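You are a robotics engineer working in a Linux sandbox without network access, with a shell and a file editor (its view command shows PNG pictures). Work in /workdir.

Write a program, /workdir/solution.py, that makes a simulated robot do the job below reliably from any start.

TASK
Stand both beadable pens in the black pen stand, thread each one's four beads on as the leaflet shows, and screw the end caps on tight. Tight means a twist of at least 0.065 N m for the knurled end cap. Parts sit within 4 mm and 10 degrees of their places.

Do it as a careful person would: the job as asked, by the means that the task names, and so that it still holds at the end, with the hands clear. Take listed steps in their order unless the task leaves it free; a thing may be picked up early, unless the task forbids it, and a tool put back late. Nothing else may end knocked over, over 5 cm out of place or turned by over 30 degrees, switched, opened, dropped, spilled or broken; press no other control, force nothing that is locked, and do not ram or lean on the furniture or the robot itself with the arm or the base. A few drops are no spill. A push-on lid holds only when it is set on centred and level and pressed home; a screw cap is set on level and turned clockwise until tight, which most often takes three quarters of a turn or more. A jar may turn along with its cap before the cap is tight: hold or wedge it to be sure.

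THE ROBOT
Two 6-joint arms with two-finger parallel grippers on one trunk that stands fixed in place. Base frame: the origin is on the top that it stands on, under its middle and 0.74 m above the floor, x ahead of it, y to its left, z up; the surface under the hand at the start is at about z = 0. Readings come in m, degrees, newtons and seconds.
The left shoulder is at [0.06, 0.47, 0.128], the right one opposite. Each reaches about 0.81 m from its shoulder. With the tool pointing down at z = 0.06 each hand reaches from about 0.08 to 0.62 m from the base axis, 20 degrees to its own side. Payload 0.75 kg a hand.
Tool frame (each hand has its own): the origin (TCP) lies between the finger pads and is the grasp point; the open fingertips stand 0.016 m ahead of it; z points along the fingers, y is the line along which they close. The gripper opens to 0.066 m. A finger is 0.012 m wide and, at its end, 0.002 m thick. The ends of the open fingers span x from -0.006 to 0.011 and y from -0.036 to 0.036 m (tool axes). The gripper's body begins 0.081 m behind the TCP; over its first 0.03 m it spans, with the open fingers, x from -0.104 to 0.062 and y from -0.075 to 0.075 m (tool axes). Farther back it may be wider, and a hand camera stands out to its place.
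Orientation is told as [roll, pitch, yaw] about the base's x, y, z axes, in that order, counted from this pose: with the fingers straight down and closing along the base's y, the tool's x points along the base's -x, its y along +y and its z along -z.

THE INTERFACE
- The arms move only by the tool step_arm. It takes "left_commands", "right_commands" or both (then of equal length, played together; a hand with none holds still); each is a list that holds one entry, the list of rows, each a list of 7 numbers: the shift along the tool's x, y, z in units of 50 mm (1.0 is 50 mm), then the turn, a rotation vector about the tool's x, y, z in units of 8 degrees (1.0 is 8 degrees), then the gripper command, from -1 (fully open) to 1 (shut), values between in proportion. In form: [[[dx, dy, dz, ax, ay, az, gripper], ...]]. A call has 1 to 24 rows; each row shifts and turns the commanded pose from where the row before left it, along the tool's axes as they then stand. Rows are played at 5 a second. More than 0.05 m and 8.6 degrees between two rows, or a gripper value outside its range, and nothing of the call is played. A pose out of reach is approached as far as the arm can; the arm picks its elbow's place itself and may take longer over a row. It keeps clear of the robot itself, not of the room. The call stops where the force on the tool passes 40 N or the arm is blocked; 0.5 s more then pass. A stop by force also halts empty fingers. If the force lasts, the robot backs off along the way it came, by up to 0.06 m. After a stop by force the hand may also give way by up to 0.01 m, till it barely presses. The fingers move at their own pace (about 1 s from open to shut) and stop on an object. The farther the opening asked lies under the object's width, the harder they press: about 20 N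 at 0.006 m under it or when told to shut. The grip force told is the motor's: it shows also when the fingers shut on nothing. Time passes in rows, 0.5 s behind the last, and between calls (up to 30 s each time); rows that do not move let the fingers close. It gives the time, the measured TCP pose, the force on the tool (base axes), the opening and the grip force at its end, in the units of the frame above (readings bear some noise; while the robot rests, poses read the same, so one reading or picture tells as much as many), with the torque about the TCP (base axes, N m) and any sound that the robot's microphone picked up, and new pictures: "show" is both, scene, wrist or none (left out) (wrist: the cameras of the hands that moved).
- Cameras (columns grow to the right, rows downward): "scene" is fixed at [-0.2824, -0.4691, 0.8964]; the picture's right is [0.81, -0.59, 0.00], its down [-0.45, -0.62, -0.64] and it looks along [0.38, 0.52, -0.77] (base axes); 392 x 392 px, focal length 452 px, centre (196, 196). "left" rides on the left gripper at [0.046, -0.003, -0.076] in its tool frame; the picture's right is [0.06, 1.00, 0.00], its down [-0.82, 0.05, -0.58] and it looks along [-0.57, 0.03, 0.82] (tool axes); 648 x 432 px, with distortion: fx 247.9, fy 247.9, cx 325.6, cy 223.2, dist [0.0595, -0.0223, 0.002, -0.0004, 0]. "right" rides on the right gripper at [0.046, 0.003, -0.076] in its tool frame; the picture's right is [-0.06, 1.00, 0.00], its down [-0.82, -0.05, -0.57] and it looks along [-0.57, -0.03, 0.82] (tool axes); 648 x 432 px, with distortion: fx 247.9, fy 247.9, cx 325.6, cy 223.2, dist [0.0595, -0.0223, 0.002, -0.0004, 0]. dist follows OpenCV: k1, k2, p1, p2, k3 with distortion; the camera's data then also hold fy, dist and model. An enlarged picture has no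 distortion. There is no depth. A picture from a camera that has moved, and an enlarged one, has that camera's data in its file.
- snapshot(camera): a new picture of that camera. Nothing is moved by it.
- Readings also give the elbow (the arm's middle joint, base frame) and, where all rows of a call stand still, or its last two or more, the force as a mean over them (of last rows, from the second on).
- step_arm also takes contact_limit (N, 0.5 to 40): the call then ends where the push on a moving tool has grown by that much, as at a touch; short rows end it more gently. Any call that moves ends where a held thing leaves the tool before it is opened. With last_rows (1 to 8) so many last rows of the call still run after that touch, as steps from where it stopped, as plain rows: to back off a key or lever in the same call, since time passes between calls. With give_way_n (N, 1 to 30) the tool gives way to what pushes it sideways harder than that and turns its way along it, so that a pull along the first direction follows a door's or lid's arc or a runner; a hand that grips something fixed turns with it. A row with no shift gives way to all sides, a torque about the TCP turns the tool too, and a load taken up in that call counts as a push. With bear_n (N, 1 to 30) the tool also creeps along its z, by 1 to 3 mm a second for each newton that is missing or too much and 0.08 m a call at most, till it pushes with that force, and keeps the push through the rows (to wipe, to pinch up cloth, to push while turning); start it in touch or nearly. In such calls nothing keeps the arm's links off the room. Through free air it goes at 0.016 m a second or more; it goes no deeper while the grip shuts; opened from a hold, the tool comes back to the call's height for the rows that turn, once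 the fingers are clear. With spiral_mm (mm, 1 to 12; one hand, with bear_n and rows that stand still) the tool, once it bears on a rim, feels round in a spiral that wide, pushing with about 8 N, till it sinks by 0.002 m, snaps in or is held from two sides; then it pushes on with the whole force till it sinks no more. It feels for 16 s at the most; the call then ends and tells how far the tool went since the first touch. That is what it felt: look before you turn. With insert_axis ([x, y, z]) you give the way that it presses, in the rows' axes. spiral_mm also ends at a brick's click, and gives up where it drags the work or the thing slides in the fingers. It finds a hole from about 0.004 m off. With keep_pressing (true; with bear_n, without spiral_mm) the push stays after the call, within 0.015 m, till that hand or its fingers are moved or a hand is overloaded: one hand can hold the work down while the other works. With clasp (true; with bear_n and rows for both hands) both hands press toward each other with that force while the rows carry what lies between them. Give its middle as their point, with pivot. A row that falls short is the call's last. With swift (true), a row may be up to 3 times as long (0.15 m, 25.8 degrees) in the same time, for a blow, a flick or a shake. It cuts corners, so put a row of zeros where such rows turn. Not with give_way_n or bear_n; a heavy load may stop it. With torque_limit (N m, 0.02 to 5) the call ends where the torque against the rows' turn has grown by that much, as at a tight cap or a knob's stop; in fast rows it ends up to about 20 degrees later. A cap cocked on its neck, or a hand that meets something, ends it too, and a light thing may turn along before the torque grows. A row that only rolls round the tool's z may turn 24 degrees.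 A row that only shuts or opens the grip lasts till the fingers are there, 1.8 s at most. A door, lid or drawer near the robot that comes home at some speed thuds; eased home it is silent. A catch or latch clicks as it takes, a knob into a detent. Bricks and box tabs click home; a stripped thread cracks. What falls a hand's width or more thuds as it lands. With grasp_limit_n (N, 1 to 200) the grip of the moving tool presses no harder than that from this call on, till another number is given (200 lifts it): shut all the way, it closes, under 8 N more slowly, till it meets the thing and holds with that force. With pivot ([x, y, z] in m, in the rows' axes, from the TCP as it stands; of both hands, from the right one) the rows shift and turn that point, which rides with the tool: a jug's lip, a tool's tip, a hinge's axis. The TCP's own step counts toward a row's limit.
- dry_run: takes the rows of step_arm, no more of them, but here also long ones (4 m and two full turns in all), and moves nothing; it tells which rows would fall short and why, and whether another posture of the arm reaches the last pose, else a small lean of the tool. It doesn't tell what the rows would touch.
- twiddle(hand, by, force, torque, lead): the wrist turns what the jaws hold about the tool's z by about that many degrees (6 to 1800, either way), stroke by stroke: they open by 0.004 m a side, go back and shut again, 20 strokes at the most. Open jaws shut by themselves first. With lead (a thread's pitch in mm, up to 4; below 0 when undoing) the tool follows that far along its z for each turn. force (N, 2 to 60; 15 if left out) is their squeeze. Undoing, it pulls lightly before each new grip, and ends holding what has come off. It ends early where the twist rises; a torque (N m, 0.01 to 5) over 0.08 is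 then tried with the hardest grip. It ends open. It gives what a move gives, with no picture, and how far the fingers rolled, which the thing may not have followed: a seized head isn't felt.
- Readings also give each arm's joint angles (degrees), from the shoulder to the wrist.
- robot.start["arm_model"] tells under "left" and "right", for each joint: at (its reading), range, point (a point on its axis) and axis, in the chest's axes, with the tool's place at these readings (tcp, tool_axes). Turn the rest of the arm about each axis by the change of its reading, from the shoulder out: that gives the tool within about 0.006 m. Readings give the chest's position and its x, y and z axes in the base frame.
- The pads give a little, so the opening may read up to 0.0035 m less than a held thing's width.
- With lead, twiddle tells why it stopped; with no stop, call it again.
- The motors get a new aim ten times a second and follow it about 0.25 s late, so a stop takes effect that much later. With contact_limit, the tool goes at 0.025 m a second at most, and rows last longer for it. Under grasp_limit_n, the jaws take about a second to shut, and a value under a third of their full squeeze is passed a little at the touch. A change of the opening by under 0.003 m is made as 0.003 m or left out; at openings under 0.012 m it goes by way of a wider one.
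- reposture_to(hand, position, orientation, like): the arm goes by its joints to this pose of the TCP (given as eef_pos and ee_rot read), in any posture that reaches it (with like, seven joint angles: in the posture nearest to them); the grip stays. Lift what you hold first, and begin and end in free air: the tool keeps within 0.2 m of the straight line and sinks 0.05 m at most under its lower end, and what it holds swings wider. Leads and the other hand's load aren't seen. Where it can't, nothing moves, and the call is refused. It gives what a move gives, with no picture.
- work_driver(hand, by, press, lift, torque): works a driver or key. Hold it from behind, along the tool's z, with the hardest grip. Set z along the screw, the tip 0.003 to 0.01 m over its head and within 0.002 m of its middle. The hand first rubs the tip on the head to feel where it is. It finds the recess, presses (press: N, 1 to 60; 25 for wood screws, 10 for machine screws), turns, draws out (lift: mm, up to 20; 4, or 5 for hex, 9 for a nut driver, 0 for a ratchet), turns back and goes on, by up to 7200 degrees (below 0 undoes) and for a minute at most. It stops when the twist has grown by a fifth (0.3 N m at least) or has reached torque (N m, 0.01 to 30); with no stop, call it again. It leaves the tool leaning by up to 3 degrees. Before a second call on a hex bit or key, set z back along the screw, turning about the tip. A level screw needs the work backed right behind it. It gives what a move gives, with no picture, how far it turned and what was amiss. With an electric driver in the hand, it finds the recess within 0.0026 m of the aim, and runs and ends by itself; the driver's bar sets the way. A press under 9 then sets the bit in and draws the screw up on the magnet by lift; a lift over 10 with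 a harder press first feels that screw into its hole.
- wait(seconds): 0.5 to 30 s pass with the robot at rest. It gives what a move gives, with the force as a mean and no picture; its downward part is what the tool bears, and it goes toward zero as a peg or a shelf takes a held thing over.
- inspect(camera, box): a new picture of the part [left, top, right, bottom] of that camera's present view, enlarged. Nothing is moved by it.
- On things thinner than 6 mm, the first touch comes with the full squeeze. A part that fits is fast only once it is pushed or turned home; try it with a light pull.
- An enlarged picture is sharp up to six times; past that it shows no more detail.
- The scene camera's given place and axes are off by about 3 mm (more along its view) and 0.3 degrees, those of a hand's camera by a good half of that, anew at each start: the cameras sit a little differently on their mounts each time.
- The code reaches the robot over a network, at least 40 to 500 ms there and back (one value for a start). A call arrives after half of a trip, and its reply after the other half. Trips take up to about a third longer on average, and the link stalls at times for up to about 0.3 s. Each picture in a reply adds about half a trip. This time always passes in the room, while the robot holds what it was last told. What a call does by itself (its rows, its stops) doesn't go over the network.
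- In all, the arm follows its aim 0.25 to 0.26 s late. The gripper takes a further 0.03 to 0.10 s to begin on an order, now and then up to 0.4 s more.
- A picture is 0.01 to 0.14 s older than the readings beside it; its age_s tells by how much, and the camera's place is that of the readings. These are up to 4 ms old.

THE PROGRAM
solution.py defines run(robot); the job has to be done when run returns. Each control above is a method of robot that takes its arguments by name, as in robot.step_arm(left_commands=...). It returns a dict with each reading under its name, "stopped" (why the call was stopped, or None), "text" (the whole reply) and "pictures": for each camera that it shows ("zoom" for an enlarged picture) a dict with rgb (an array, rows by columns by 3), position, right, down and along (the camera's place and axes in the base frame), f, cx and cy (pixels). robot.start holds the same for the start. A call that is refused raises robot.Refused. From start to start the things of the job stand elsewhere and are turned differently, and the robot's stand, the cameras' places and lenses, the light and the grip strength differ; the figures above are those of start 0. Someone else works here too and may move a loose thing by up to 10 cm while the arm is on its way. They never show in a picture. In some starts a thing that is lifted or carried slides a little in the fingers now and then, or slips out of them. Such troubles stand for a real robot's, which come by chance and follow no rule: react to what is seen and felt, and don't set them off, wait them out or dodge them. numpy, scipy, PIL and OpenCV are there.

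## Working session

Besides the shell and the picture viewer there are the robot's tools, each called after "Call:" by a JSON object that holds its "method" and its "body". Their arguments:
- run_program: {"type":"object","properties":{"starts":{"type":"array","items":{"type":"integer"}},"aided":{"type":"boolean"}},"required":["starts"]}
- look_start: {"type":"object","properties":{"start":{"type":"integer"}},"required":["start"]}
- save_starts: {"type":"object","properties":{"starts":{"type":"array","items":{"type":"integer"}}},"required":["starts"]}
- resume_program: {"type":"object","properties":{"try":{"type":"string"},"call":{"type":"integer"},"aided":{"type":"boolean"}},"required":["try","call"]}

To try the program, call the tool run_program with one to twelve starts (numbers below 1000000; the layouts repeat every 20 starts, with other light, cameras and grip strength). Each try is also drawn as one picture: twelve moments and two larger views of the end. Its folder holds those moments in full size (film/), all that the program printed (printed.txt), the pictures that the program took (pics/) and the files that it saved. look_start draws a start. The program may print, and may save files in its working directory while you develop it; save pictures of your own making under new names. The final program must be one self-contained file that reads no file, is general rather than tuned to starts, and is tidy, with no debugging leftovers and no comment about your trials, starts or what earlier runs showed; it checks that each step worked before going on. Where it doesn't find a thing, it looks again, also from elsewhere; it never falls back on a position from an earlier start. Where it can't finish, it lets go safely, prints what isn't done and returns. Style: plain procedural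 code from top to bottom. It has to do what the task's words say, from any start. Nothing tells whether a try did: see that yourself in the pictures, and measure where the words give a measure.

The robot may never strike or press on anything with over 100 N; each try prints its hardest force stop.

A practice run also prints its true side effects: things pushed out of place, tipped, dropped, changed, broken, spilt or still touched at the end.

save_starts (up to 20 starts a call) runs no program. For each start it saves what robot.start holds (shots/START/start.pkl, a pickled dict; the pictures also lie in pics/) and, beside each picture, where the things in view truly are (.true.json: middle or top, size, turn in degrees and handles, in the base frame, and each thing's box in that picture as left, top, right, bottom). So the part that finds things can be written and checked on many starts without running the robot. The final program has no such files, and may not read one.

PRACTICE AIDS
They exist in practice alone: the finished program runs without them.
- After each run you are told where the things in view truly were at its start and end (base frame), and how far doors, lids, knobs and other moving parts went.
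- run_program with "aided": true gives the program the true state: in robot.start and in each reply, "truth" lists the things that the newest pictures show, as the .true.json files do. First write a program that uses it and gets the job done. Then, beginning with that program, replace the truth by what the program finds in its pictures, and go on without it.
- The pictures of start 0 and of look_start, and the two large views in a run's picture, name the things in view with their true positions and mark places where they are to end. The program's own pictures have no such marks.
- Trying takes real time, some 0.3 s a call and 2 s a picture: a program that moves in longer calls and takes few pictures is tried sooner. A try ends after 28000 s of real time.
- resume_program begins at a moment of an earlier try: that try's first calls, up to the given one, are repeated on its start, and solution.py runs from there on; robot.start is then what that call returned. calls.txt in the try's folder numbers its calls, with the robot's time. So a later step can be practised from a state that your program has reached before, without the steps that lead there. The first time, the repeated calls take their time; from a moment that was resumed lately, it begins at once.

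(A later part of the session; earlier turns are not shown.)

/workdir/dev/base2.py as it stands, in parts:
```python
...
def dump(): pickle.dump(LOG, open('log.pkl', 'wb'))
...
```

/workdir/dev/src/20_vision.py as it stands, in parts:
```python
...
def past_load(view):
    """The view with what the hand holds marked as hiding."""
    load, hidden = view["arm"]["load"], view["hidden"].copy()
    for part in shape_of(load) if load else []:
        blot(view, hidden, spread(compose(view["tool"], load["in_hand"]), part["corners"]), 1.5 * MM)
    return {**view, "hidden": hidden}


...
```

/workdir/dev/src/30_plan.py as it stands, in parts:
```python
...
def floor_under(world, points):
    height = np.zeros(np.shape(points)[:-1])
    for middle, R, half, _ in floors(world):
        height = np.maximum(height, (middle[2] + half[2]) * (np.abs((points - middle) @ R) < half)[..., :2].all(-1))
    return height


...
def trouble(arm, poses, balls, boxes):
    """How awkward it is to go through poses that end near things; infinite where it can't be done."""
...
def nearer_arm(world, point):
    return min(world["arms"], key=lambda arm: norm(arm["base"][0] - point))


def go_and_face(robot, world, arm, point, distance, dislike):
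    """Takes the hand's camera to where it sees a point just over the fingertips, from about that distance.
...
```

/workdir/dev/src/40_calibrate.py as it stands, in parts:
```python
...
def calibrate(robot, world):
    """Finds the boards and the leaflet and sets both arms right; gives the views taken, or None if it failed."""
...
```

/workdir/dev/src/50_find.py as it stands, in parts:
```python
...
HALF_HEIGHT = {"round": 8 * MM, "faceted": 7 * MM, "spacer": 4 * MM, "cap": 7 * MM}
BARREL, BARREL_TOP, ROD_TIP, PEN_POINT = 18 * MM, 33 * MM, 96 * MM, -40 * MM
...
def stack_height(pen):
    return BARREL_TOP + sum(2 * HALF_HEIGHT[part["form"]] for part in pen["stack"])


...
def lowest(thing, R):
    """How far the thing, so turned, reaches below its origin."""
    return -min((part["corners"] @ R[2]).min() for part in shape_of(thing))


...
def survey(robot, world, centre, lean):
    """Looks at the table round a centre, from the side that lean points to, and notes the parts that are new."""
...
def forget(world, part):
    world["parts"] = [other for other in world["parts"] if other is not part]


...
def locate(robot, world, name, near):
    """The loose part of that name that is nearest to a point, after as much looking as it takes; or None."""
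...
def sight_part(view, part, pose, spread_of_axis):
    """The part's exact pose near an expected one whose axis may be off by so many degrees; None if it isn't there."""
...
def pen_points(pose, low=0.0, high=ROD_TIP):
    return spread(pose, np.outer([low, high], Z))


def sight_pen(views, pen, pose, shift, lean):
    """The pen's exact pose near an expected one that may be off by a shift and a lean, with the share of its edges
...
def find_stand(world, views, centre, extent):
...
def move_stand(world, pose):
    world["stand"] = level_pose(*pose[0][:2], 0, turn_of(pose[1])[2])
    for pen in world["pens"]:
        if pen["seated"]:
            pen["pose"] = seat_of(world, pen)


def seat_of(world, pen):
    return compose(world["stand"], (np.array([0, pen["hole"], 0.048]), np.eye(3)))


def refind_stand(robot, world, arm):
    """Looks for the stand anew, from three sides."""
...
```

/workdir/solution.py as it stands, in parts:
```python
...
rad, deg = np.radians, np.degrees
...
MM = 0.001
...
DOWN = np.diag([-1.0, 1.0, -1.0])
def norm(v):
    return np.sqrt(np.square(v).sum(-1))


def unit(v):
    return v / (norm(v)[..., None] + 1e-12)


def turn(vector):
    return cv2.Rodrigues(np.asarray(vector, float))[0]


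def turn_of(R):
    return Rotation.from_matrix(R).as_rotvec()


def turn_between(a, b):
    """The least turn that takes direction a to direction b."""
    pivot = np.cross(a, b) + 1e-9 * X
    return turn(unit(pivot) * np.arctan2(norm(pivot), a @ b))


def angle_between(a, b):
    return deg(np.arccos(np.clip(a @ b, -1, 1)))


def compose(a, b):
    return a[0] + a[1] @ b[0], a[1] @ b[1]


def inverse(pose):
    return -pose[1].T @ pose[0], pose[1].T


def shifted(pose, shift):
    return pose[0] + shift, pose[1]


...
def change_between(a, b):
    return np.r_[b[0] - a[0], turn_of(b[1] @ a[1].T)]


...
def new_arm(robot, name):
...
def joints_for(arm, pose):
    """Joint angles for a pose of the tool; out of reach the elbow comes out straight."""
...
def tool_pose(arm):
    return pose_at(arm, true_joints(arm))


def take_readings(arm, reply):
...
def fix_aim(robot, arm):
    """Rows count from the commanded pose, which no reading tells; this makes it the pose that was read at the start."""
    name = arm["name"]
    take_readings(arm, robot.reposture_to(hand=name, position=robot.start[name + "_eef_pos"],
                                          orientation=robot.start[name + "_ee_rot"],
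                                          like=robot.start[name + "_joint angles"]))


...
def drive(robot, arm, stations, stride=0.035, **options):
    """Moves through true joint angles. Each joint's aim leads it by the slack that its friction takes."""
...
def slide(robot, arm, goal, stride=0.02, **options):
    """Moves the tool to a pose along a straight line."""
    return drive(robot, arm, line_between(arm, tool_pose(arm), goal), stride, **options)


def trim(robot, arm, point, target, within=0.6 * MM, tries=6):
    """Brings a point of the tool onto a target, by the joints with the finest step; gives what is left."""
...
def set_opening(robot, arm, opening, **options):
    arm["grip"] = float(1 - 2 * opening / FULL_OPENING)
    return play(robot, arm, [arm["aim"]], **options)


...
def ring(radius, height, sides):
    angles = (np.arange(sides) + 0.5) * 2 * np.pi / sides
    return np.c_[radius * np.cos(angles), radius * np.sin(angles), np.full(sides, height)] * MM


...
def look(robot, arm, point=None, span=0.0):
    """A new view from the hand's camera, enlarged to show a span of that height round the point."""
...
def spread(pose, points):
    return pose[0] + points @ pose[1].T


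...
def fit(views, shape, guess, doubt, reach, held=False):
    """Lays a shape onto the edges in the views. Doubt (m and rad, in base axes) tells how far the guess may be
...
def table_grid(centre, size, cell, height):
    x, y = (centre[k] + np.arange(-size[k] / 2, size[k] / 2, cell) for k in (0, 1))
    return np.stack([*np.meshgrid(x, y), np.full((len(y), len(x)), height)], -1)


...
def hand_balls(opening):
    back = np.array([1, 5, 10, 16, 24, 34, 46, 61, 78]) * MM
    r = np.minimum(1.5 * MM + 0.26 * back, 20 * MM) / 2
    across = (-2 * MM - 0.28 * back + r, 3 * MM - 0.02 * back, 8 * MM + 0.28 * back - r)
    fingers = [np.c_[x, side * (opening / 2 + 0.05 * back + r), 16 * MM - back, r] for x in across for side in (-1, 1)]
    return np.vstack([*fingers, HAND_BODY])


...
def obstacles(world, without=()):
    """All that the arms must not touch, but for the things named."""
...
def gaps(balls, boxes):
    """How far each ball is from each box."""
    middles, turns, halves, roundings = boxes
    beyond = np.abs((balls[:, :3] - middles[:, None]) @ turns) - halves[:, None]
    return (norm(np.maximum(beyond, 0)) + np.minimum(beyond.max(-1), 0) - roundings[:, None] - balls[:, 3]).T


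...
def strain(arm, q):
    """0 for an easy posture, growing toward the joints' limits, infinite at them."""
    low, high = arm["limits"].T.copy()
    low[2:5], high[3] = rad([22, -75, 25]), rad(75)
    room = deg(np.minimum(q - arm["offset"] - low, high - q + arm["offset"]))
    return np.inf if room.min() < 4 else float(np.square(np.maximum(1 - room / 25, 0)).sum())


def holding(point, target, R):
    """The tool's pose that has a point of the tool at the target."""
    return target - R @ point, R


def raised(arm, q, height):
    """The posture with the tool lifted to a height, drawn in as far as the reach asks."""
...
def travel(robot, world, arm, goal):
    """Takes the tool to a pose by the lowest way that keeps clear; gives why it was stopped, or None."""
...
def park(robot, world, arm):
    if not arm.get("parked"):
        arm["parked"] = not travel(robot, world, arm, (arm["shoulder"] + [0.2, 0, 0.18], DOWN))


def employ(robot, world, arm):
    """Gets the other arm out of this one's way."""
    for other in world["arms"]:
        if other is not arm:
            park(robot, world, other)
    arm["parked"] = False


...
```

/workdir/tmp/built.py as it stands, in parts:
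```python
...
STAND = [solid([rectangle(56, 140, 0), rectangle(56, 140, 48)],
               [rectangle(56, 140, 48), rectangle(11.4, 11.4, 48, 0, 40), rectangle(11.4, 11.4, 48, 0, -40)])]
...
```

View /workdir/start0/pics/000_scene.png

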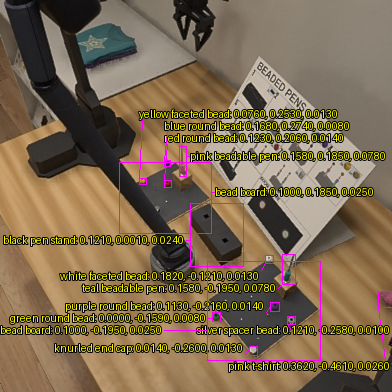

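```bash
cd /workdir/dev; cat > src/60_handle.py <<'EOF'


# Taking things and setting them down. The fingers always close level and, where they can, across the thing's axis.
# A held thing's lean is the tool's pitch at which its axis would stand upright.

HOLDS = {"round": (3, 0, 10), "faceted": (3, 0, 11), "spacer": (3, 0, 14), "cap": (0.5, 0, 11), "pen": (3, 0, 8)}
SQUEEZE = 15
PITCHES = np.arange(-50, 41, 10)
YAWS = np.arange(0, 360, 15)


def middle_of(thing, pose):
    return spread(pose, Z * BARREL * (thing["form"] == "pen"))


def right_way_up(thing, in_hand):
    """Beads go on either way up, so their axis is taken to point toward the wrist."""
    flip = thing["form"] not in ("cap", "pen") and in_hand[1][:, 2] @ [-0.2, 0, 1] > 0
    return in_hand[0], in_hand[1] @ DOWN if flip else in_hand[1]


def lean_and_skew(in_hand):
    axis = in_hand[1][:, 2]
    return deg(np.arctan2(axis[0], -axis[2])), deg(np.arcsin(min(abs(axis[1]), 1)))


def tilt_cost(thing, tilt):
    """How much work is left with a thing that is set down at this tilt."""
    if thing["form"] == "pen":
        return abs(tilt - 90) / 5
    return min(tilt if thing["form"] == "cap" else min(tilt, 180 - tilt), 60 + abs(tilt - 90)) / 20


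def approach(thing, pose):
    """The poses by which the tool comes to a thing."""
    back = shifted(pose, pose[1][:, 2] * -0.035)
    return [shifted(back, Z * 0.065)] * bool(thing.get("upright")) + [back, shifted(pose, pose[1][:, 2] * -0.012), pose]


def fitting_in(arm, thing, pose, boxes):
    """How awkward it is to have the open fingers round a thing, with the pose and the opening that it takes."""
    return min(((extra + trouble(arm, approach(thing, at), hand_balls(opening), boxes), at, opening)
                for extra, opening in ((0, 0.032), (0.6, 0.025)) for higher in (0, 1.5, 3.5)
                for extra, at in [(extra + higher / 4, shifted(pose, Z * higher * MM))]), key=lambda option: option[0])


def choose_grasp(world, thing, pen):
    """The easiest way to take a thing and get on with it: the arm, the tool's pose and the opening; or None."""
    form, axis, options = thing["form"], thing["pose"][1][:, 2], []
    for arm in world["arms"]:
        for yaw in YAWS + deg(np.arctan2(axis[1], axis[0])):
            for pitch in PITCHES:
                pose = holding(np.multiply(HOLDS[form], MM), middle_of(thing, thing["pose"]), tool_turn(yaw, pitch))
                in_hand = right_way_up(thing, compose(inverse(pose), thing["pose"]))
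                lean, skew = lean_and_skew(in_hand)
                if skew < 18 or (skew > 72 and form != "pen") or form == "round":
                    left = np.cos(rad(skew)) * np.cos(rad(lean - np.clip(lean, -45, 40)))
                    detour = 4 + (0 if form == "pen" else tilt_cost(thing, deg(np.arccos(left))))
                    cost = strain(arm, joints_for(arm, pose)) + (pitch / 45) ** 2 + min(skew, 30) / 20 + 0.2 * arm["parked"]
                    cost += np.inf if form == "pen" and (12 < lean < 38 or abs(lean) > 120) else 0
                    options.append((cost + (0 if can_mount(thing, in_hand) else detour), cost, detour, arm, pose, in_hand))
    best, boxes, onward = (np.inf, None), obstacles(world, thing), {}
    for least, cost, detour, arm, pose, in_hand in sorted(options, key=lambda option: option[0]):
        if least >= best[0]:
            break
        key = arm["name"], *np.round(in_hand[1][:, 0 if form == "pen" else 2:].ravel() * 20)
        if key not in onward:
            onward[key] = choose_mounting(world, arm, thing, in_hand, pen)[0]
        cost += min(onward[key], detour)
        if cost < best[0]:
            awkward, pose, opening = fitting_in(arm, thing, pose, boxes)
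            best = min(best, (cost + awkward, (arm, pose, opening)), key=lambda option: option[0])
    note("grasp", thing["name"], best[0], best[1] and (best[1][0]["name"], *best[1][1:]))
    return best[1]


def sight_thing(robot, arm, thing, pose, spread_of_axis):
    """The exact pose of a pen or part near an expected one, from where the hand is; None if it isn't there."""
    if thing["form"] != "pen":
        return sight_part(look(robot, arm, pose[0], 0.02), thing, pose, spread_of_axis)
    view = look(robot, arm, pen_points(pose, PEN_POINT, 0.05 if arm["load"] else ROD_TIP), 0.016)
    found, share = sight_pen([view], thing, pose, 2.5 * MM, 1 + spread_of_axis / 6)
    return found if share > 0.35 else None


def holds(arm):
    return arm["load"] is not None and arm["width"] > 3 * MM


def sight_load(robot, arm):
    """Sets how the load lies in the fingers; tells whether it was seen there."""
    load, tool = arm["load"], tool_pose(arm)
    found = sight_thing(robot, arm, load, compose(tool, load["in_hand"]), 20) if holds(arm) else None
    if found:
        load["in_hand"] = right_way_up(load, compose(inverse(tool), found))
        note("load", load["name"], load["in_hand"], arm["width"])
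    return found is not None


def unsettle(thing):
    """Takes note that a thing has to be looked at again."""
    thing["sure"] = False


def pick(robot, world, thing, pen):
    """Takes a thing and lifts it; gives the arm that holds it, or None."""
    choice = choose_grasp(world, thing, pen)
    unsettle(thing)
    if not choice:
        return None
    arm, pose, opening = choice
    employ(robot, world, arm)
    set_opening(robot, arm, opening)
    if travel(robot, world, arm, approach(thing, pose)[0]):
        return None
    found = sight_thing(robot, arm, thing, thing["pose"], 0)
    if not found:
        return None
    shift = middle_of(thing, found) - middle_of(thing, thing["pose"])
    shift[2] = np.clip(shift[2], -0.5 * MM, 3 * MM)
    *_, near, pose = approach(thing, shifted(pose, shift))
    thing["pose"], hold = found, np.multiply(HOLDS[thing["form"]], MM)
    stopped = move_through(robot, arm, approach(thing, pose)[1:-2]) or settle(robot, arm, hold, near, 1 * MM)
    stopped = stopped or settle(robot, arm, hold, pose, 0.5 * MM if thing["form"] == "cap" else 1 * MM)
    if not stopped:
        set_opening(robot, arm, 0.0, grasp_limit_n=SQUEEZE)
    note("closed", thing["name"], stopped, arm["width"], compose(inverse(tool_pose(arm)), found))
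    if stopped or not 4 * MM < arm["width"] < 21 * MM:
        withdraw(robot, arm, thing, opening)
        return None
    point, R = compose(inverse(tool_pose(arm)), found)
    if lean_and_skew((point, R))[1] < 30 and thing["form"] != "round":
        R = turn_between(R[:, 2], unit(R[:, 2] * [1, 0, 1])) @ R
    point = point - Y * middle_of(thing, (point, R))[1]
    thing.update(in_hand=right_way_up(thing, (point, R)), pose=None, upright=False)
    arm["load"] = thing
    slide(robot, arm, shifted(tool_pose(arm), Z * (0.06 if thing["form"] == "pen" else 0.04)))
    sight_load(robot, arm)
    return arm


def move_through(robot, arm, poses):
    for pose in poses:
        stopped = slide(robot, arm, pose)
        if stopped:
            return stopped
    return None


def settle(robot, arm, point, pose, within):
    """Slides to a pose and trims a point of the tool; gives why that failed, or None."""
    stopped = slide(robot, arm, pose)
    first = spread(pose, point) - spread(tool_pose(arm), point)
    error = stopped or trim(robot, arm, point, spread(pose, point), within)
    note("settle", first, error)
    return stopped or ("off the mark" if norm(error) > 3 * MM else None)


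def withdraw(robot, arm, thing, opening):
    """Opens the fingers and draws them back the way they came."""
    arm["load"] = None
    set_opening(robot, arm, opening)
    move_through(robot, arm, approach(thing, tool_pose(arm))[-3::-1])


def free_spots(world, arm, pen):
    """Level, free places that this arm and the one by the pen both reach, with how poor each is, best first."""
    spots = table_grid([0.2, -0.04], (0.44, 0.84), 0.02, 0).reshape(-1, 3)
    spots[:, 2] = floor_under(world, spots)
    size = 70 if arm["load"]["form"] == "pen" else 18
    level = np.all([floor_under(world, spots + step) == spots[:, 2] for step in ring(size, 0, 12)], 0) & (spots[:, 2] < 0.02)
    room = gaps(np.c_[spots + Z * 0.01, 0 * spots[:, 0]], obstacles(world))[:, 1 + len(world["boards"]):].min(1) - size * MM
    costs = np.where(level & (room > 0.005), 1.5 * np.maximum(1 - room / 0.04, 0) + 0.4 * (spots[:, 2] == 0), np.inf)
    for hand in (arm, nearer_arm(world, seat_of(world, pen)[0])):
        costs += (np.maximum(np.abs(norm((spots - hand["base"][0])[:, :2]) - 0.36) - 0.08, 0) / 0.08) ** 2
    costs += 2 * norm(spots - tool_pose(arm)[0])
    chosen = []
    for k in np.argsort(costs):
        if len(chosen) < 8 and costs[k] < np.inf and all(norm(spots[k] - spot) > 0.05 for _, spot in chosen):
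            chosen.append((costs[k], spots[k]))
    return chosen


def set_down(robot, world, arm, pen):
    """Puts the load on a free spot, turned so that it is easier to take next time; tells whether it did."""
    thing, options = arm["load"], []
    in_hand, shoulder = thing["in_hand"], nearer_arm(world, seat_of(world, pen)[0])["base"][0]
    pitches = [*PITCHES, np.clip(lean_and_skew(in_hand)[0], -50, 40)]
    for poor, spot in free_spots(world, arm, pen):
        across = unit(np.cross(Z, spot - shoulder))
        for R in (tool_turn(yaw, pitch) for yaw in YAWS for pitch in pitches):
            turned = R @ in_hand[1]
            cost = poor + tilt_cost(thing, angle_between(turned[:, 2], Z)) + 2 * abs(turned[:, 2] @ across) + 0.5 * (1 + R[2, 2])
            target = (spot + Z * (lowest(thing, turned) + 0.8 * MM)) - (middle_of(thing, (0, turned)) * [1, 1, 0])
            options.append((cost, holding(in_hand[0], target, R)))
    best, boxes = (np.inf, None), obstacles(world)
    for cost, pose in sorted(options, key=lambda option: option[0]):
        if cost < best[0] and cost + strain(arm, joints_for(arm, pose)) < best[0]:
            awkward, *way = fitting_in(arm, thing, pose, boxes)
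            best = min(best, (cost + awkward, way), key=lambda option: option[0])
    note("set down", thing["name"], best)
    if not best[1]:
        return False
    pose, opening = best[1]
    if travel(robot, world, arm, shifted(pose, Z * 0.03)) or not holds(arm):
        return False
    for height in (8 * MM, 0):
        settle(robot, arm, in_hand[0], shifted(pose, Z * height), 1.2 * MM if height else 0.7 * MM)
    thing["pose"] = compose(tool_pose(arm), in_hand)
    withdraw(robot, arm, thing, opening)
    return True
EOF
cat > src/70_mount.py <<'EOF'


# Putting the pens into the stand, and the beads and caps onto the pens

THREAD_PITCH, CAP_TORQUE = 0.7, 0.08
ROD_VIEWS = np.array([[-30, -30, 33], [-30, 30, 33], [0, 0, 33]]) * MM


def can_mount(thing, in_hand):
    lean, skew = lean_and_skew(in_hand)
    if thing["form"] == "cap":
        return np.hypot(lean, skew) < 7 and norm(in_hand[0][:2]) < 3 * MM
    return abs(lean) < 55 if thing["form"] == "pen" else -16 < lean < 51 and skew < 12


def over_rod(pen, point, R, offset):
    """The tool's pose that has a point of it at an offset from the rod's tip, counted in the tool's level axes."""
    return holding(point, spread(pen["pose"], Z * ROD_TIP) + offset @ [unit(np.cross(Z, R[:, 1])), R[:, 1], Z], R)


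def release_height(part, pen):
    """How high on the pen the part's middle is when the fingers leave it."""
    if part["form"] == "cap":
        return ROD_TIP
    return max(stack_height(pen) + HALF_HEIGHT[part["form"]] + 3 * MM, ROD_TIP - 0.03)


def choose_mounting(world, arm, thing, in_hand, pen):
    """How awkward it is to put a thing, so held, in its place, and the tool's rotation for that."""
    if not can_mount(thing, in_hand):
        return np.inf, None
    lean = lean_and_skew(in_hand)[0]
    R = tool_turn(0, lean)
    R = DOWN if thing["form"] == "cap" else turn_between(R @ in_hand[1][:, 2], Z) @ R
    boxes, balls, options = obstacles(world, pen), hand_balls(0.03), []
    if thing is pen:
        seat = seat_of(world, pen)
        for quarter in range(4):
            pose = compose((seat[0], seat[1] @ turn(Z * quarter * np.pi / 2)), inverse(in_hand))
            options.append([shifted(pose, Z * height) for height in (0.1, 0.05, 0)])
    else:
        for yaw in YAWS:
            offsets = [*ROD_VIEWS, Z * (release_height(thing, pen) - ROD_TIP)]
            options.append([over_rod(pen, in_hand[0], turn(Z * rad(yaw)) @ R, offset) for offset in offsets])
    best = np.inf, None
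    for poses in options:
        q = joints_for(arm, poses[-1])
        cost = (lean / 45) ** 2 + 0.2 * (q[5] ** 2 + q[3] ** 2) + 5 * norm((poses[-1][0] - arm["base"][0])[:2]) ** 2 - 0.6
        if cost + strain(arm, q) < best[0]:
            best = min(best, (max(cost, 0) + trouble(arm, poses, balls, boxes), poses[0][1]), key=lambda option: option[0])
    return best


def lower(robot, arm, point, R, targets):
    """Takes a point of the tool down through the targets, exactly so at the first. Tells whether it was never held up."""
    if settle(robot, arm, point, holding(point, targets[0], R), 0.5 * MM):
        return False
    for target in targets[1:]:
        miss = spread(tool_pose(arm), point) - target
        stopped = slide(robot, arm, shifted(tool_pose(arm), -miss), 0.008)
        lag = spread(tool_pose(arm), point) - target
        note("lower", lag, stopped, arm["width"], arm["reply"][arm["name"] + "_force"])
        if stopped or lag[2] > 2.8 * MM or not holds(arm):
            return False
    return True


def rise(robot, arm, height):
    """Lifts the tool straight up to a height."""
    pose = tool_pose(arm)
    return slide(robot, arm, shifted(pose, Z * max(height - pose[0][2], 0)))


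def pen_views(robot, world, arm, pen, count):
    """Slanting views of a standing pen, each from another side."""
    views, middle = [], spread(pen["pose"], Z * 0.06)

    def dislike(way, q):
        return 4 * way[2] + sum(3 * max(1 - norm(way - unit(view["camera"][0] - middle)) / 0.9, 0) for view in views)

    while len(views) < count and go_and_face(robot, world, arm, middle, 0.19, dislike):
        views.append(past_load(look(robot, arm, pen_points(pen["pose"], -0.02, 0.11), 0.015)))
    return views


def insert_pen(robot, world, arm, pen, R):
    """Stands the held pen in its hole; tells whether it sits there."""
    point = spread(pen["in_hand"], Z * PEN_POINT)
    if travel(robot, world, arm, holding(point, seat_of(world, pen)[0] + Z * 0.025, R)) or not sight_load(robot, arm):
        return False
    view = past_load(look(robot, arm, spread(world["stand"], STAND[0]["corners"]), 0.01))
    stand, share, _ = fit([view], STAND, world["stand"], [3 * MM, 3 * MM, MM, 0.003, 0.003, 0.03], 4 * MM)
    note("hover stand", share, change_between(world["stand"], stand))
    if share < 0.4:
        refind_stand(robot, world, arm)
        return False
    move_stand(world, stand)
    seat, point = seat_of(world, pen), spread(pen["in_hand"], Z * PEN_POINT)
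    R = choose_mounting(world, arm, pen, pen["in_hand"], pen)[1]
    if R is None or norm(turn_of(R @ tool_pose(arm)[1].T)) > rad(25):
        return False
    lower(robot, arm, point, R, [seat[0] + Z * depth * MM for depth in (5, -6, -12, -17, -26, -37)])
    held = compose(tool_pose(arm), pen["in_hand"])
    if not holds(arm) or held[0][2] > seat[0][2] + 0.032:
        rise(robot, arm, tool_pose(arm)[0][2] + 0.02)
        return False
    pen.update(upright=True, pose=held)
    set_opening(robot, arm, 0.017)
    take_readings(arm, robot.wait(seconds=0.5))
    withdraw(robot, arm, pen, 0.032)
    views = pen_views(robot, world, arm, pen, 2)
    fits = [sight_pen(views, pen, (seat[0] + Z * height, held[1]), 2 * MM, 3) for height in (0, 0.0265)]
    pose, share = max(fits, key=lambda option: option[1])
    if share > 0.4 and abs(pose[0][2] - seat[0][2]) < 3 * MM:
        pen.update(seated=True, pose=seat)
    elif share > 0.4:
        pen.update(sure=True, pose=(pose[0], pose[1] @ turn(Z * rad(30))))
    return pen["seated"]


def on_pen(robot, world, arm, part, pen):
    """Whether the part shows on top of the pen's stack, from where the hand is or else from the side."""
    pose = spread(pen["pose"], Z * (stack_height(pen) + HALF_HEIGHT[part["form"]])), pen["pose"][1]
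    if sight_part(look(robot, arm, pose[0], 0.02), part, pose, 0):
        return True
    return any(sight_part(view, part, pose, 0) for view in pen_views(robot, world, arm, pen, 3))


def tighten(robot, arm):
    """Turns the held cap on till the twist has risen, and takes the hand off it; tells whether the twist rose."""
    name, tight = arm["name"], False
    for _ in range(4):
        reply = robot.twiddle(hand=name, by=720, force=SQUEEZE, torque=CAP_TORQUE, lead=THREAD_PITCH)
        note("twiddle", reply["text"])
        tight = "rose to the torque" in reply["text"]
        if tight or reply["stopped"]:
            break
    arm["grip"], arm["load"] = 0.0, None
    rows = [[0, 0, 0, 0, 0, 0, arm["grip"]]] + [[0, 0, -0.3, 0, 0, 0, arm["grip"]]] * 3
    take_readings(arm, robot.step_arm(**{name + "_commands": [rows]}))
    fix_aim(robot, arm)
    return tight


def thread_part(robot, world, arm, pen, R):
    """Puts the held bead or cap on the pen; tells whether it is on."""
    part, views = arm["load"], []
    for offset in ROD_VIEWS:
        goal = over_rod(pen, part["in_hand"][0], R, offset)
        if (slide(robot, arm, goal) if views else travel(robot, world, arm, goal)) or not holds(arm):
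            return False
        views.append(past_load(look(robot, arm, pen_points(pen["pose"], stack_height(pen) - 0.015), 0.016)))
    pose, share = sight_pen(views, pen, pen["pose"], 2 * MM, 1.5)
    if share < 0.4:
        refind_stand(robot, world, arm)
        return False
    pen["pose"] = pose
    if not sight_load(robot, arm) or angle_between(R @ part["in_hand"][1][:, 2], Z) > 7:
        return False
    half, last = HALF_HEIGHT[part["form"]], release_height(part, pen)
    mouth = spread(part["in_hand"], -Z * half)
    heights = [ROD_TIP + depth * MM for depth in (3, -3.5, -9, -19) if ROD_TIP + depth * MM > last - half + 2 * MM] + [last - half]
    if not lower(robot, arm, mouth, R, [spread(pose, Z * height) for height in heights]):
        rise(robot, arm, spread(pose, Z * ROD_TIP)[2] + 0.04)
        return False
    if part["form"] == "cap":
        part["tight"] = tighten(robot, arm)
    else:
        arm["load"] = None
        set_opening(robot, arm, 0.03)
        rise(robot, arm, spread(pose, Z * ROD_TIP)[2] + 0.035)
    if not on_pen(robot, world, arm, part, pen):
        forget(world, part)
        return False
    forget(world, part)
    pen["stack"].append(part)
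    return True
EOF
cat > src/80_run.py <<'EOF'


# The job, in the leaflet's order

PENS = [("pink", "left", 0.04), ("teal", "right", -0.04)]
STEPS = [("blue", "teal"), ("purple", "pink"), ("yellow", "teal"), ("gold", "pink"), ("silver", "teal"), ("white", "pink"),
         ("green", "teal"), ("red", "pink"), ("cap", "teal"), ("cap", "pink")]
ATTEMPTS = 10


def mount(robot, world, name, pen):
    """Finds the pen or part of that name and puts it in its place, with whatever that takes; tells whether it did."""
    near, arm, misses = seat_of(world, pen)[0], None, 0
    for _ in range(ATTEMPTS):
        if not arm:
            thing = locate_pen(robot, world, pen, near) if name == pen["name"] else locate(robot, world, name, near)
            if not thing:
                return False
            near, misses = thing["pose"][0], 0
            arm = pick(robot, world, thing, pen)
        if not arm:
            continue
        R = choose_mounting(world, arm, thing, thing["in_hand"], pen)[1] if holds(arm) and misses < 3 else None
        note("mount", name, arm["name"], R, holds(arm))
        if R is not None and (insert_pen if thing is pen else thread_part)(robot, world, arm, pen, R):
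            return True
        misses += 1
        if R is None and holds(arm):
            set_down(robot, world, arm, pen)
        if not holds(arm):
            near = tool_pose(arm)[0]
            if arm["load"]:
                note("lost", name, near)
                forget(world, thing)
                arm["load"] = None
                set_opening(robot, arm, 0.032)
                take_readings(arm, robot.wait(seconds=2))
            arm = None
    return False


def do_job(robot, world):
    """Gives what is not done, or None."""
    views = calibrate(robot, world)
    if not views:
        return "the boards or the leaflet were not found, so nothing was done"
    for name, side, hole in PENS:
        pose = compose(world["boards"][side], (np.array([0.058, 0, 0.05]), np.eye(3)))
        world["pens"].append({"name": name, "form": "pen", "pose": pose, "hole": hole, "stack": [], "upright": True,
                              "seated": False, "sure": True})
    middle = np.mean([board[0] for board in world["boards"].values()], 0)
    if not find_stand(world, views, middle, (0.2, 0.2)) and not refind_stand(robot, world, world["arms"][1]):
        return "the pen stand was not found, so nothing was done"
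    for board in list(world["boards"].values())[::-1]:
        survey(robot, world, board[0], -0.35 * X)
    pens = {pen["name"]: pen for pen in world["pens"]}
    for name, colour in [(name, name) for name in pens] + STEPS:
        note("step", name, colour)
        if not mount(robot, world, name, pens[colour]):
            return f"the job stopped at the step '{name}' for the {colour} pen"
    loose = [name for name, pen in pens.items() if not pen["stack"][-1]["tight"]]
    return f"the cap of the {' and '.join(loose)} pen is not tight" if loose else None


def run(robot):
    world = {"arms": [new_arm(robot, name) for name in ("left", "right")], "boards": {}, "stand": None, "leaflet": None,
             "pens": [], "parts": [], "sightings": []}
    note("world", world)
    try:
        for arm in world["arms"]:
            fix_aim(robot, arm)
            drive(robot, arm, [raised(arm, arm["q"], 0.32)])
        undone = do_job(robot, world)
    except robot.Refused as refusal:
        undone = f"the robot refused a call ({refusal}), and the job stopped there"
    for arm in world["arms"]:
        if holds(arm):
            set_down(robot, world, arm, world["pens"][0])
        park(robot, world, arm)
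    print(f"Not done: {undone}." if undone else "Both pens are beaded and their caps are tight.")
EOF
cat >> src/50_find.py <<'EOF'


def locate_pen(robot, world, pen, near):
    return pen if pen["pose"] is not None else None
EOF
cat > harness.py <<'EOF'


# ---- development harness ----
import pickle as _pickle, time as _time, copy as _copy
_LOG = []
_W = {}
def _strip(r):
    r = dict(r)
    if 'pictures' in r: r['pictures'] = {k: {a: b for a, b in c.items() if a != 'rgb'} | {'sum': int(c['rgb'][::7, ::7].sum())} for k, c in r['pictures'].items()}
    return r
class _Logged:
    def __init__(s, robot): s._r = robot; s.start = robot.start; s.Refused = robot.Refused; s.last = robot.start; s.truth = {}; _LOG.append(('start', {}, _strip(robot.start), 0.0))
    def __getattr__(s, name):
        def call(**kw):
            r = getattr(s._r, name)(**kw); s.last = r
            _LOG.append((name, kw, _strip(r), _time.process_time())); return r
        return call
def _snapshot():
    w = dict(_W['world'], sightings=[])
    return _pickle.dumps(w)
def note(*a):
    if a[0] == 'world': _W['world'] = a[1]; return
    if a[0] in ('step', 'mount', 'lost'): _LOG.append(('state', _snapshot(), None, _time.process_time()))
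    _LOG.append(('note', _copy.deepcopy(a), None, _time.process_time()))
_run = run
def run(robot):
    np.set_printoptions(precision=2, suppress=True, linewidth=200)
    cv2.setNumThreads(1)
    try: _run(_Logged(robot))
    finally:
        if _W: _LOG.append(('state', _snapshot(), None, _time.process_time()))
        _pickle.dump(_LOG, open('log.pkl', 'wb'))
EOF
cat src/*.py harness.py > ../solution.py; python3 -c "import ast;ast.parse(open('../solution.py').read())"; python3 -m pyflakes ../solution.py 2>&1 | head
```

```text
python3.13: No module named pyflakes
```

Call:
{"method": "run_program", "body": {"starts": [1,2], "aided": true}}

```text
start 1: the program ran to its end; ended at 181 s after 150 calls; force stops 0; side effects: none; picture: runs/020_start1/film.png
truly, at the start (base frame, m): black pen stand middle [0.248, -0.017, 0.024], turned 94.0 degrees; pink beadable pen middle [0.258, 0.185, 0.078], turned -90.0 degrees; purple round bead middle [0.156, -0.298, 0.008], turned 25.0 degrees; gold spacer bead middle [0.101, 0.202, 0.004], turned -1.0 degrees; red round bead middle [0.23, 0.237, 0.014], turned -86.0 degrees; teal beadable pen middle [0.258, -0.195, 0.078], turned -90.0 degrees; blue round bead middle [0.185, 0.254, 0.014], turned -121.0 degrees; yellow faceted bead middle [0.141, 0.261, 0.013], turned 75.0 degrees; silver spacer bead middle [0.299, -0.123, 0.004], turned 13.0 degrees; green round bead middle [0.264, -0.257, 0.014], turned 162.0 degrees; knurled end cap middle [0.159, 0.171, 0.013], turned 10.0 degrees; beaded pens leaflet middle [0.461, -0.016, 0.133], turned -94.0 degrees; bead board middle [0.2, 0.185, 0.025], turned -90.0 degrees; bead board middle [0.2, -0.195, 0.025], turned -90.0 degrees; pink t-shirt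 middle [0.462, -0.461, 0.026], its own corners (two of the hem, then the upper outer ends) [[0.48, -0.468, 0.001], [0.446, -0.41, 0.001], [0.424, -0.374, 0.005], [0.529, -0.534, 0.001]], the middle of its top edge [0.461, -0.346, 0.001], 24% lying open
truly, at the end (base frame, m): black pen stand middle [0.248, -0.017, 0.024], turned 94.0 degrees; pink beadable pen middle [0.35, 0.304, 0.007], turned -69.0 degrees; purple round bead middle [0.156, -0.298, 0.008], turned 25.0 degrees; gold spacer bead middle [0.101, 0.202, 0.004], turned -1.0 degrees; red round bead middle [0.229, 0.238, 0.014], turned -86.0 degrees; teal beadable pen middle [0.258, -0.195, 0.078], turned -90.0 degrees; blue round bead middle [0.184, 0.255, 0.014], turned -121.0 degrees; yellow faceted bead middle [0.14, 0.262, 0.013], turned 75.0 degrees; silver spacer bead middle [0.299, -0.123, 0.004], turned 13.0 degrees; green round bead middle [0.264, -0.257, 0.014], turned 162.0 degrees; knurled end cap middle [0.159, 0.172, 0.013], turned 10.0 degrees; pink t-shirt middle [0.462, -0.461, 0.026], its own corners (two of the hem, then the upper outer ends) [[0.48, -0.468, 0.001], [0.446, -0.41, 0.001], [0.424, -0.374, 0.005], [0.529, -0.534, 0.001]], the middle of its top edge [0.461, -0.346, 0.001], 24% lying open; bead board middle [0.2, 0.186, 0.025], turned -90.0 degrees; bead board middle [0.2, -0.195, 0.025], turned -90.0 degrees
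Not done: the job stopped at the step 'pink' for the pink pen.

start 2: the program ran to its end; ended at 1181 s after 1047 calls; force stops 0; side effects: none; picture: runs/020_start2/film.png
truly, at the start (base frame, m): black pen stand middle [0.218, -0.021, 0.024], turned -91.0 degrees; pink beadable pen middle [0.258, 0.185, 0.078], turned -90.0 degrees; purple round bead middle [0.14, -0.143, 0.014], turned -90.0 degrees; gold spacer bead middle [0.183, 0.273, 0.004], turned 146.0 degrees; white faceted bead middle [0.244, -0.125, 0.013], turned -125.0 degrees; red round bead middle [0.257, 0.235, 0.014], turned -162.0 degrees; teal beadable pen middle [0.258, -0.195, 0.078], turned -90.0 degrees; blue round bead middle [0.253, 0.096, 0.008], turned -111.0 degrees; yellow faceted bead middle [0.323, 0.184, 0.007], turned 114.0 degrees; silver spacer bead middle [0.25, -0.253, 0.01], turned 79.0 degrees; green round bead middle [0.182, -0.205, 0.014], turned -115.0 degrees; knurled end cap middle [0.226, 0.175, 0.013], turned 100.0 degrees; knurled end cap middle [0.195, -0.264, 0.013], turned 22.0 degrees; beaded pens leaflet middle [0.466, 0.079, 0.133], turned -94.0 degrees; bead board middle [0.2, 0.185, 0.025], turned -90.0 degrees; bead board middle [0.2, -0.195, 0.025], turned -90.0 degrees
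truly, at the end (base frame, m): black pen stand middle [0.218, -0.021, 0.024], turned -91.0 degrees; pink beadable pen middle [0.219, 0.019, 0.076], turned 179.0 degrees; purple round bead middle [0.219, 0.02, 0.089], turned 52.0 degrees; gold spacer bead middle [0.183, 0.274, 0.004], turned 146.0 degrees; white faceted bead middle [0.243, -0.126, 0.013], turned -125.0 degrees; red round bead middle [0.256, 0.236, 0.014], turned -162.0 degrees; teal beadable pen middle [0.218, -0.061, 0.076], turned -91.0 degrees; blue round bead middle [0.218, -0.061, 0.089], turned -148.0 degrees; yellow faceted bead middle [0.219, -0.061, 0.104], turned -52.0 degrees; silver spacer bead middle [0.251, -0.254, 0.01], turned 80.0 degrees; green round bead middle [0.182, -0.206, 0.014], turned -114.0 degrees; knurled end cap middle [0.225, 0.176, 0.013], turned 100.0 degrees; knurled end cap middle [0.196, -0.265, 0.013], turned 23.0 degrees; pink t-shirt middle [0.462, -0.461, 0.026], its own corners (two of the hem, then the upper outer ends) [[0.48, -0.468, 0.001], [0.446, -0.41, 0.001], [0.424, -0.374, 0.005], [0.529, -0.534, 0.001]], the middle of its top edge [0.462, -0.346, 0.001], 24% lying open; bead board middle [0.2, -0.196, 0.025], turned -89.0 degrees; bead board middle [0.199, 0.186, 0.025], turned -90.0 degrees
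Not done: the job stopped at the step 'gold' for the pink pen.
```

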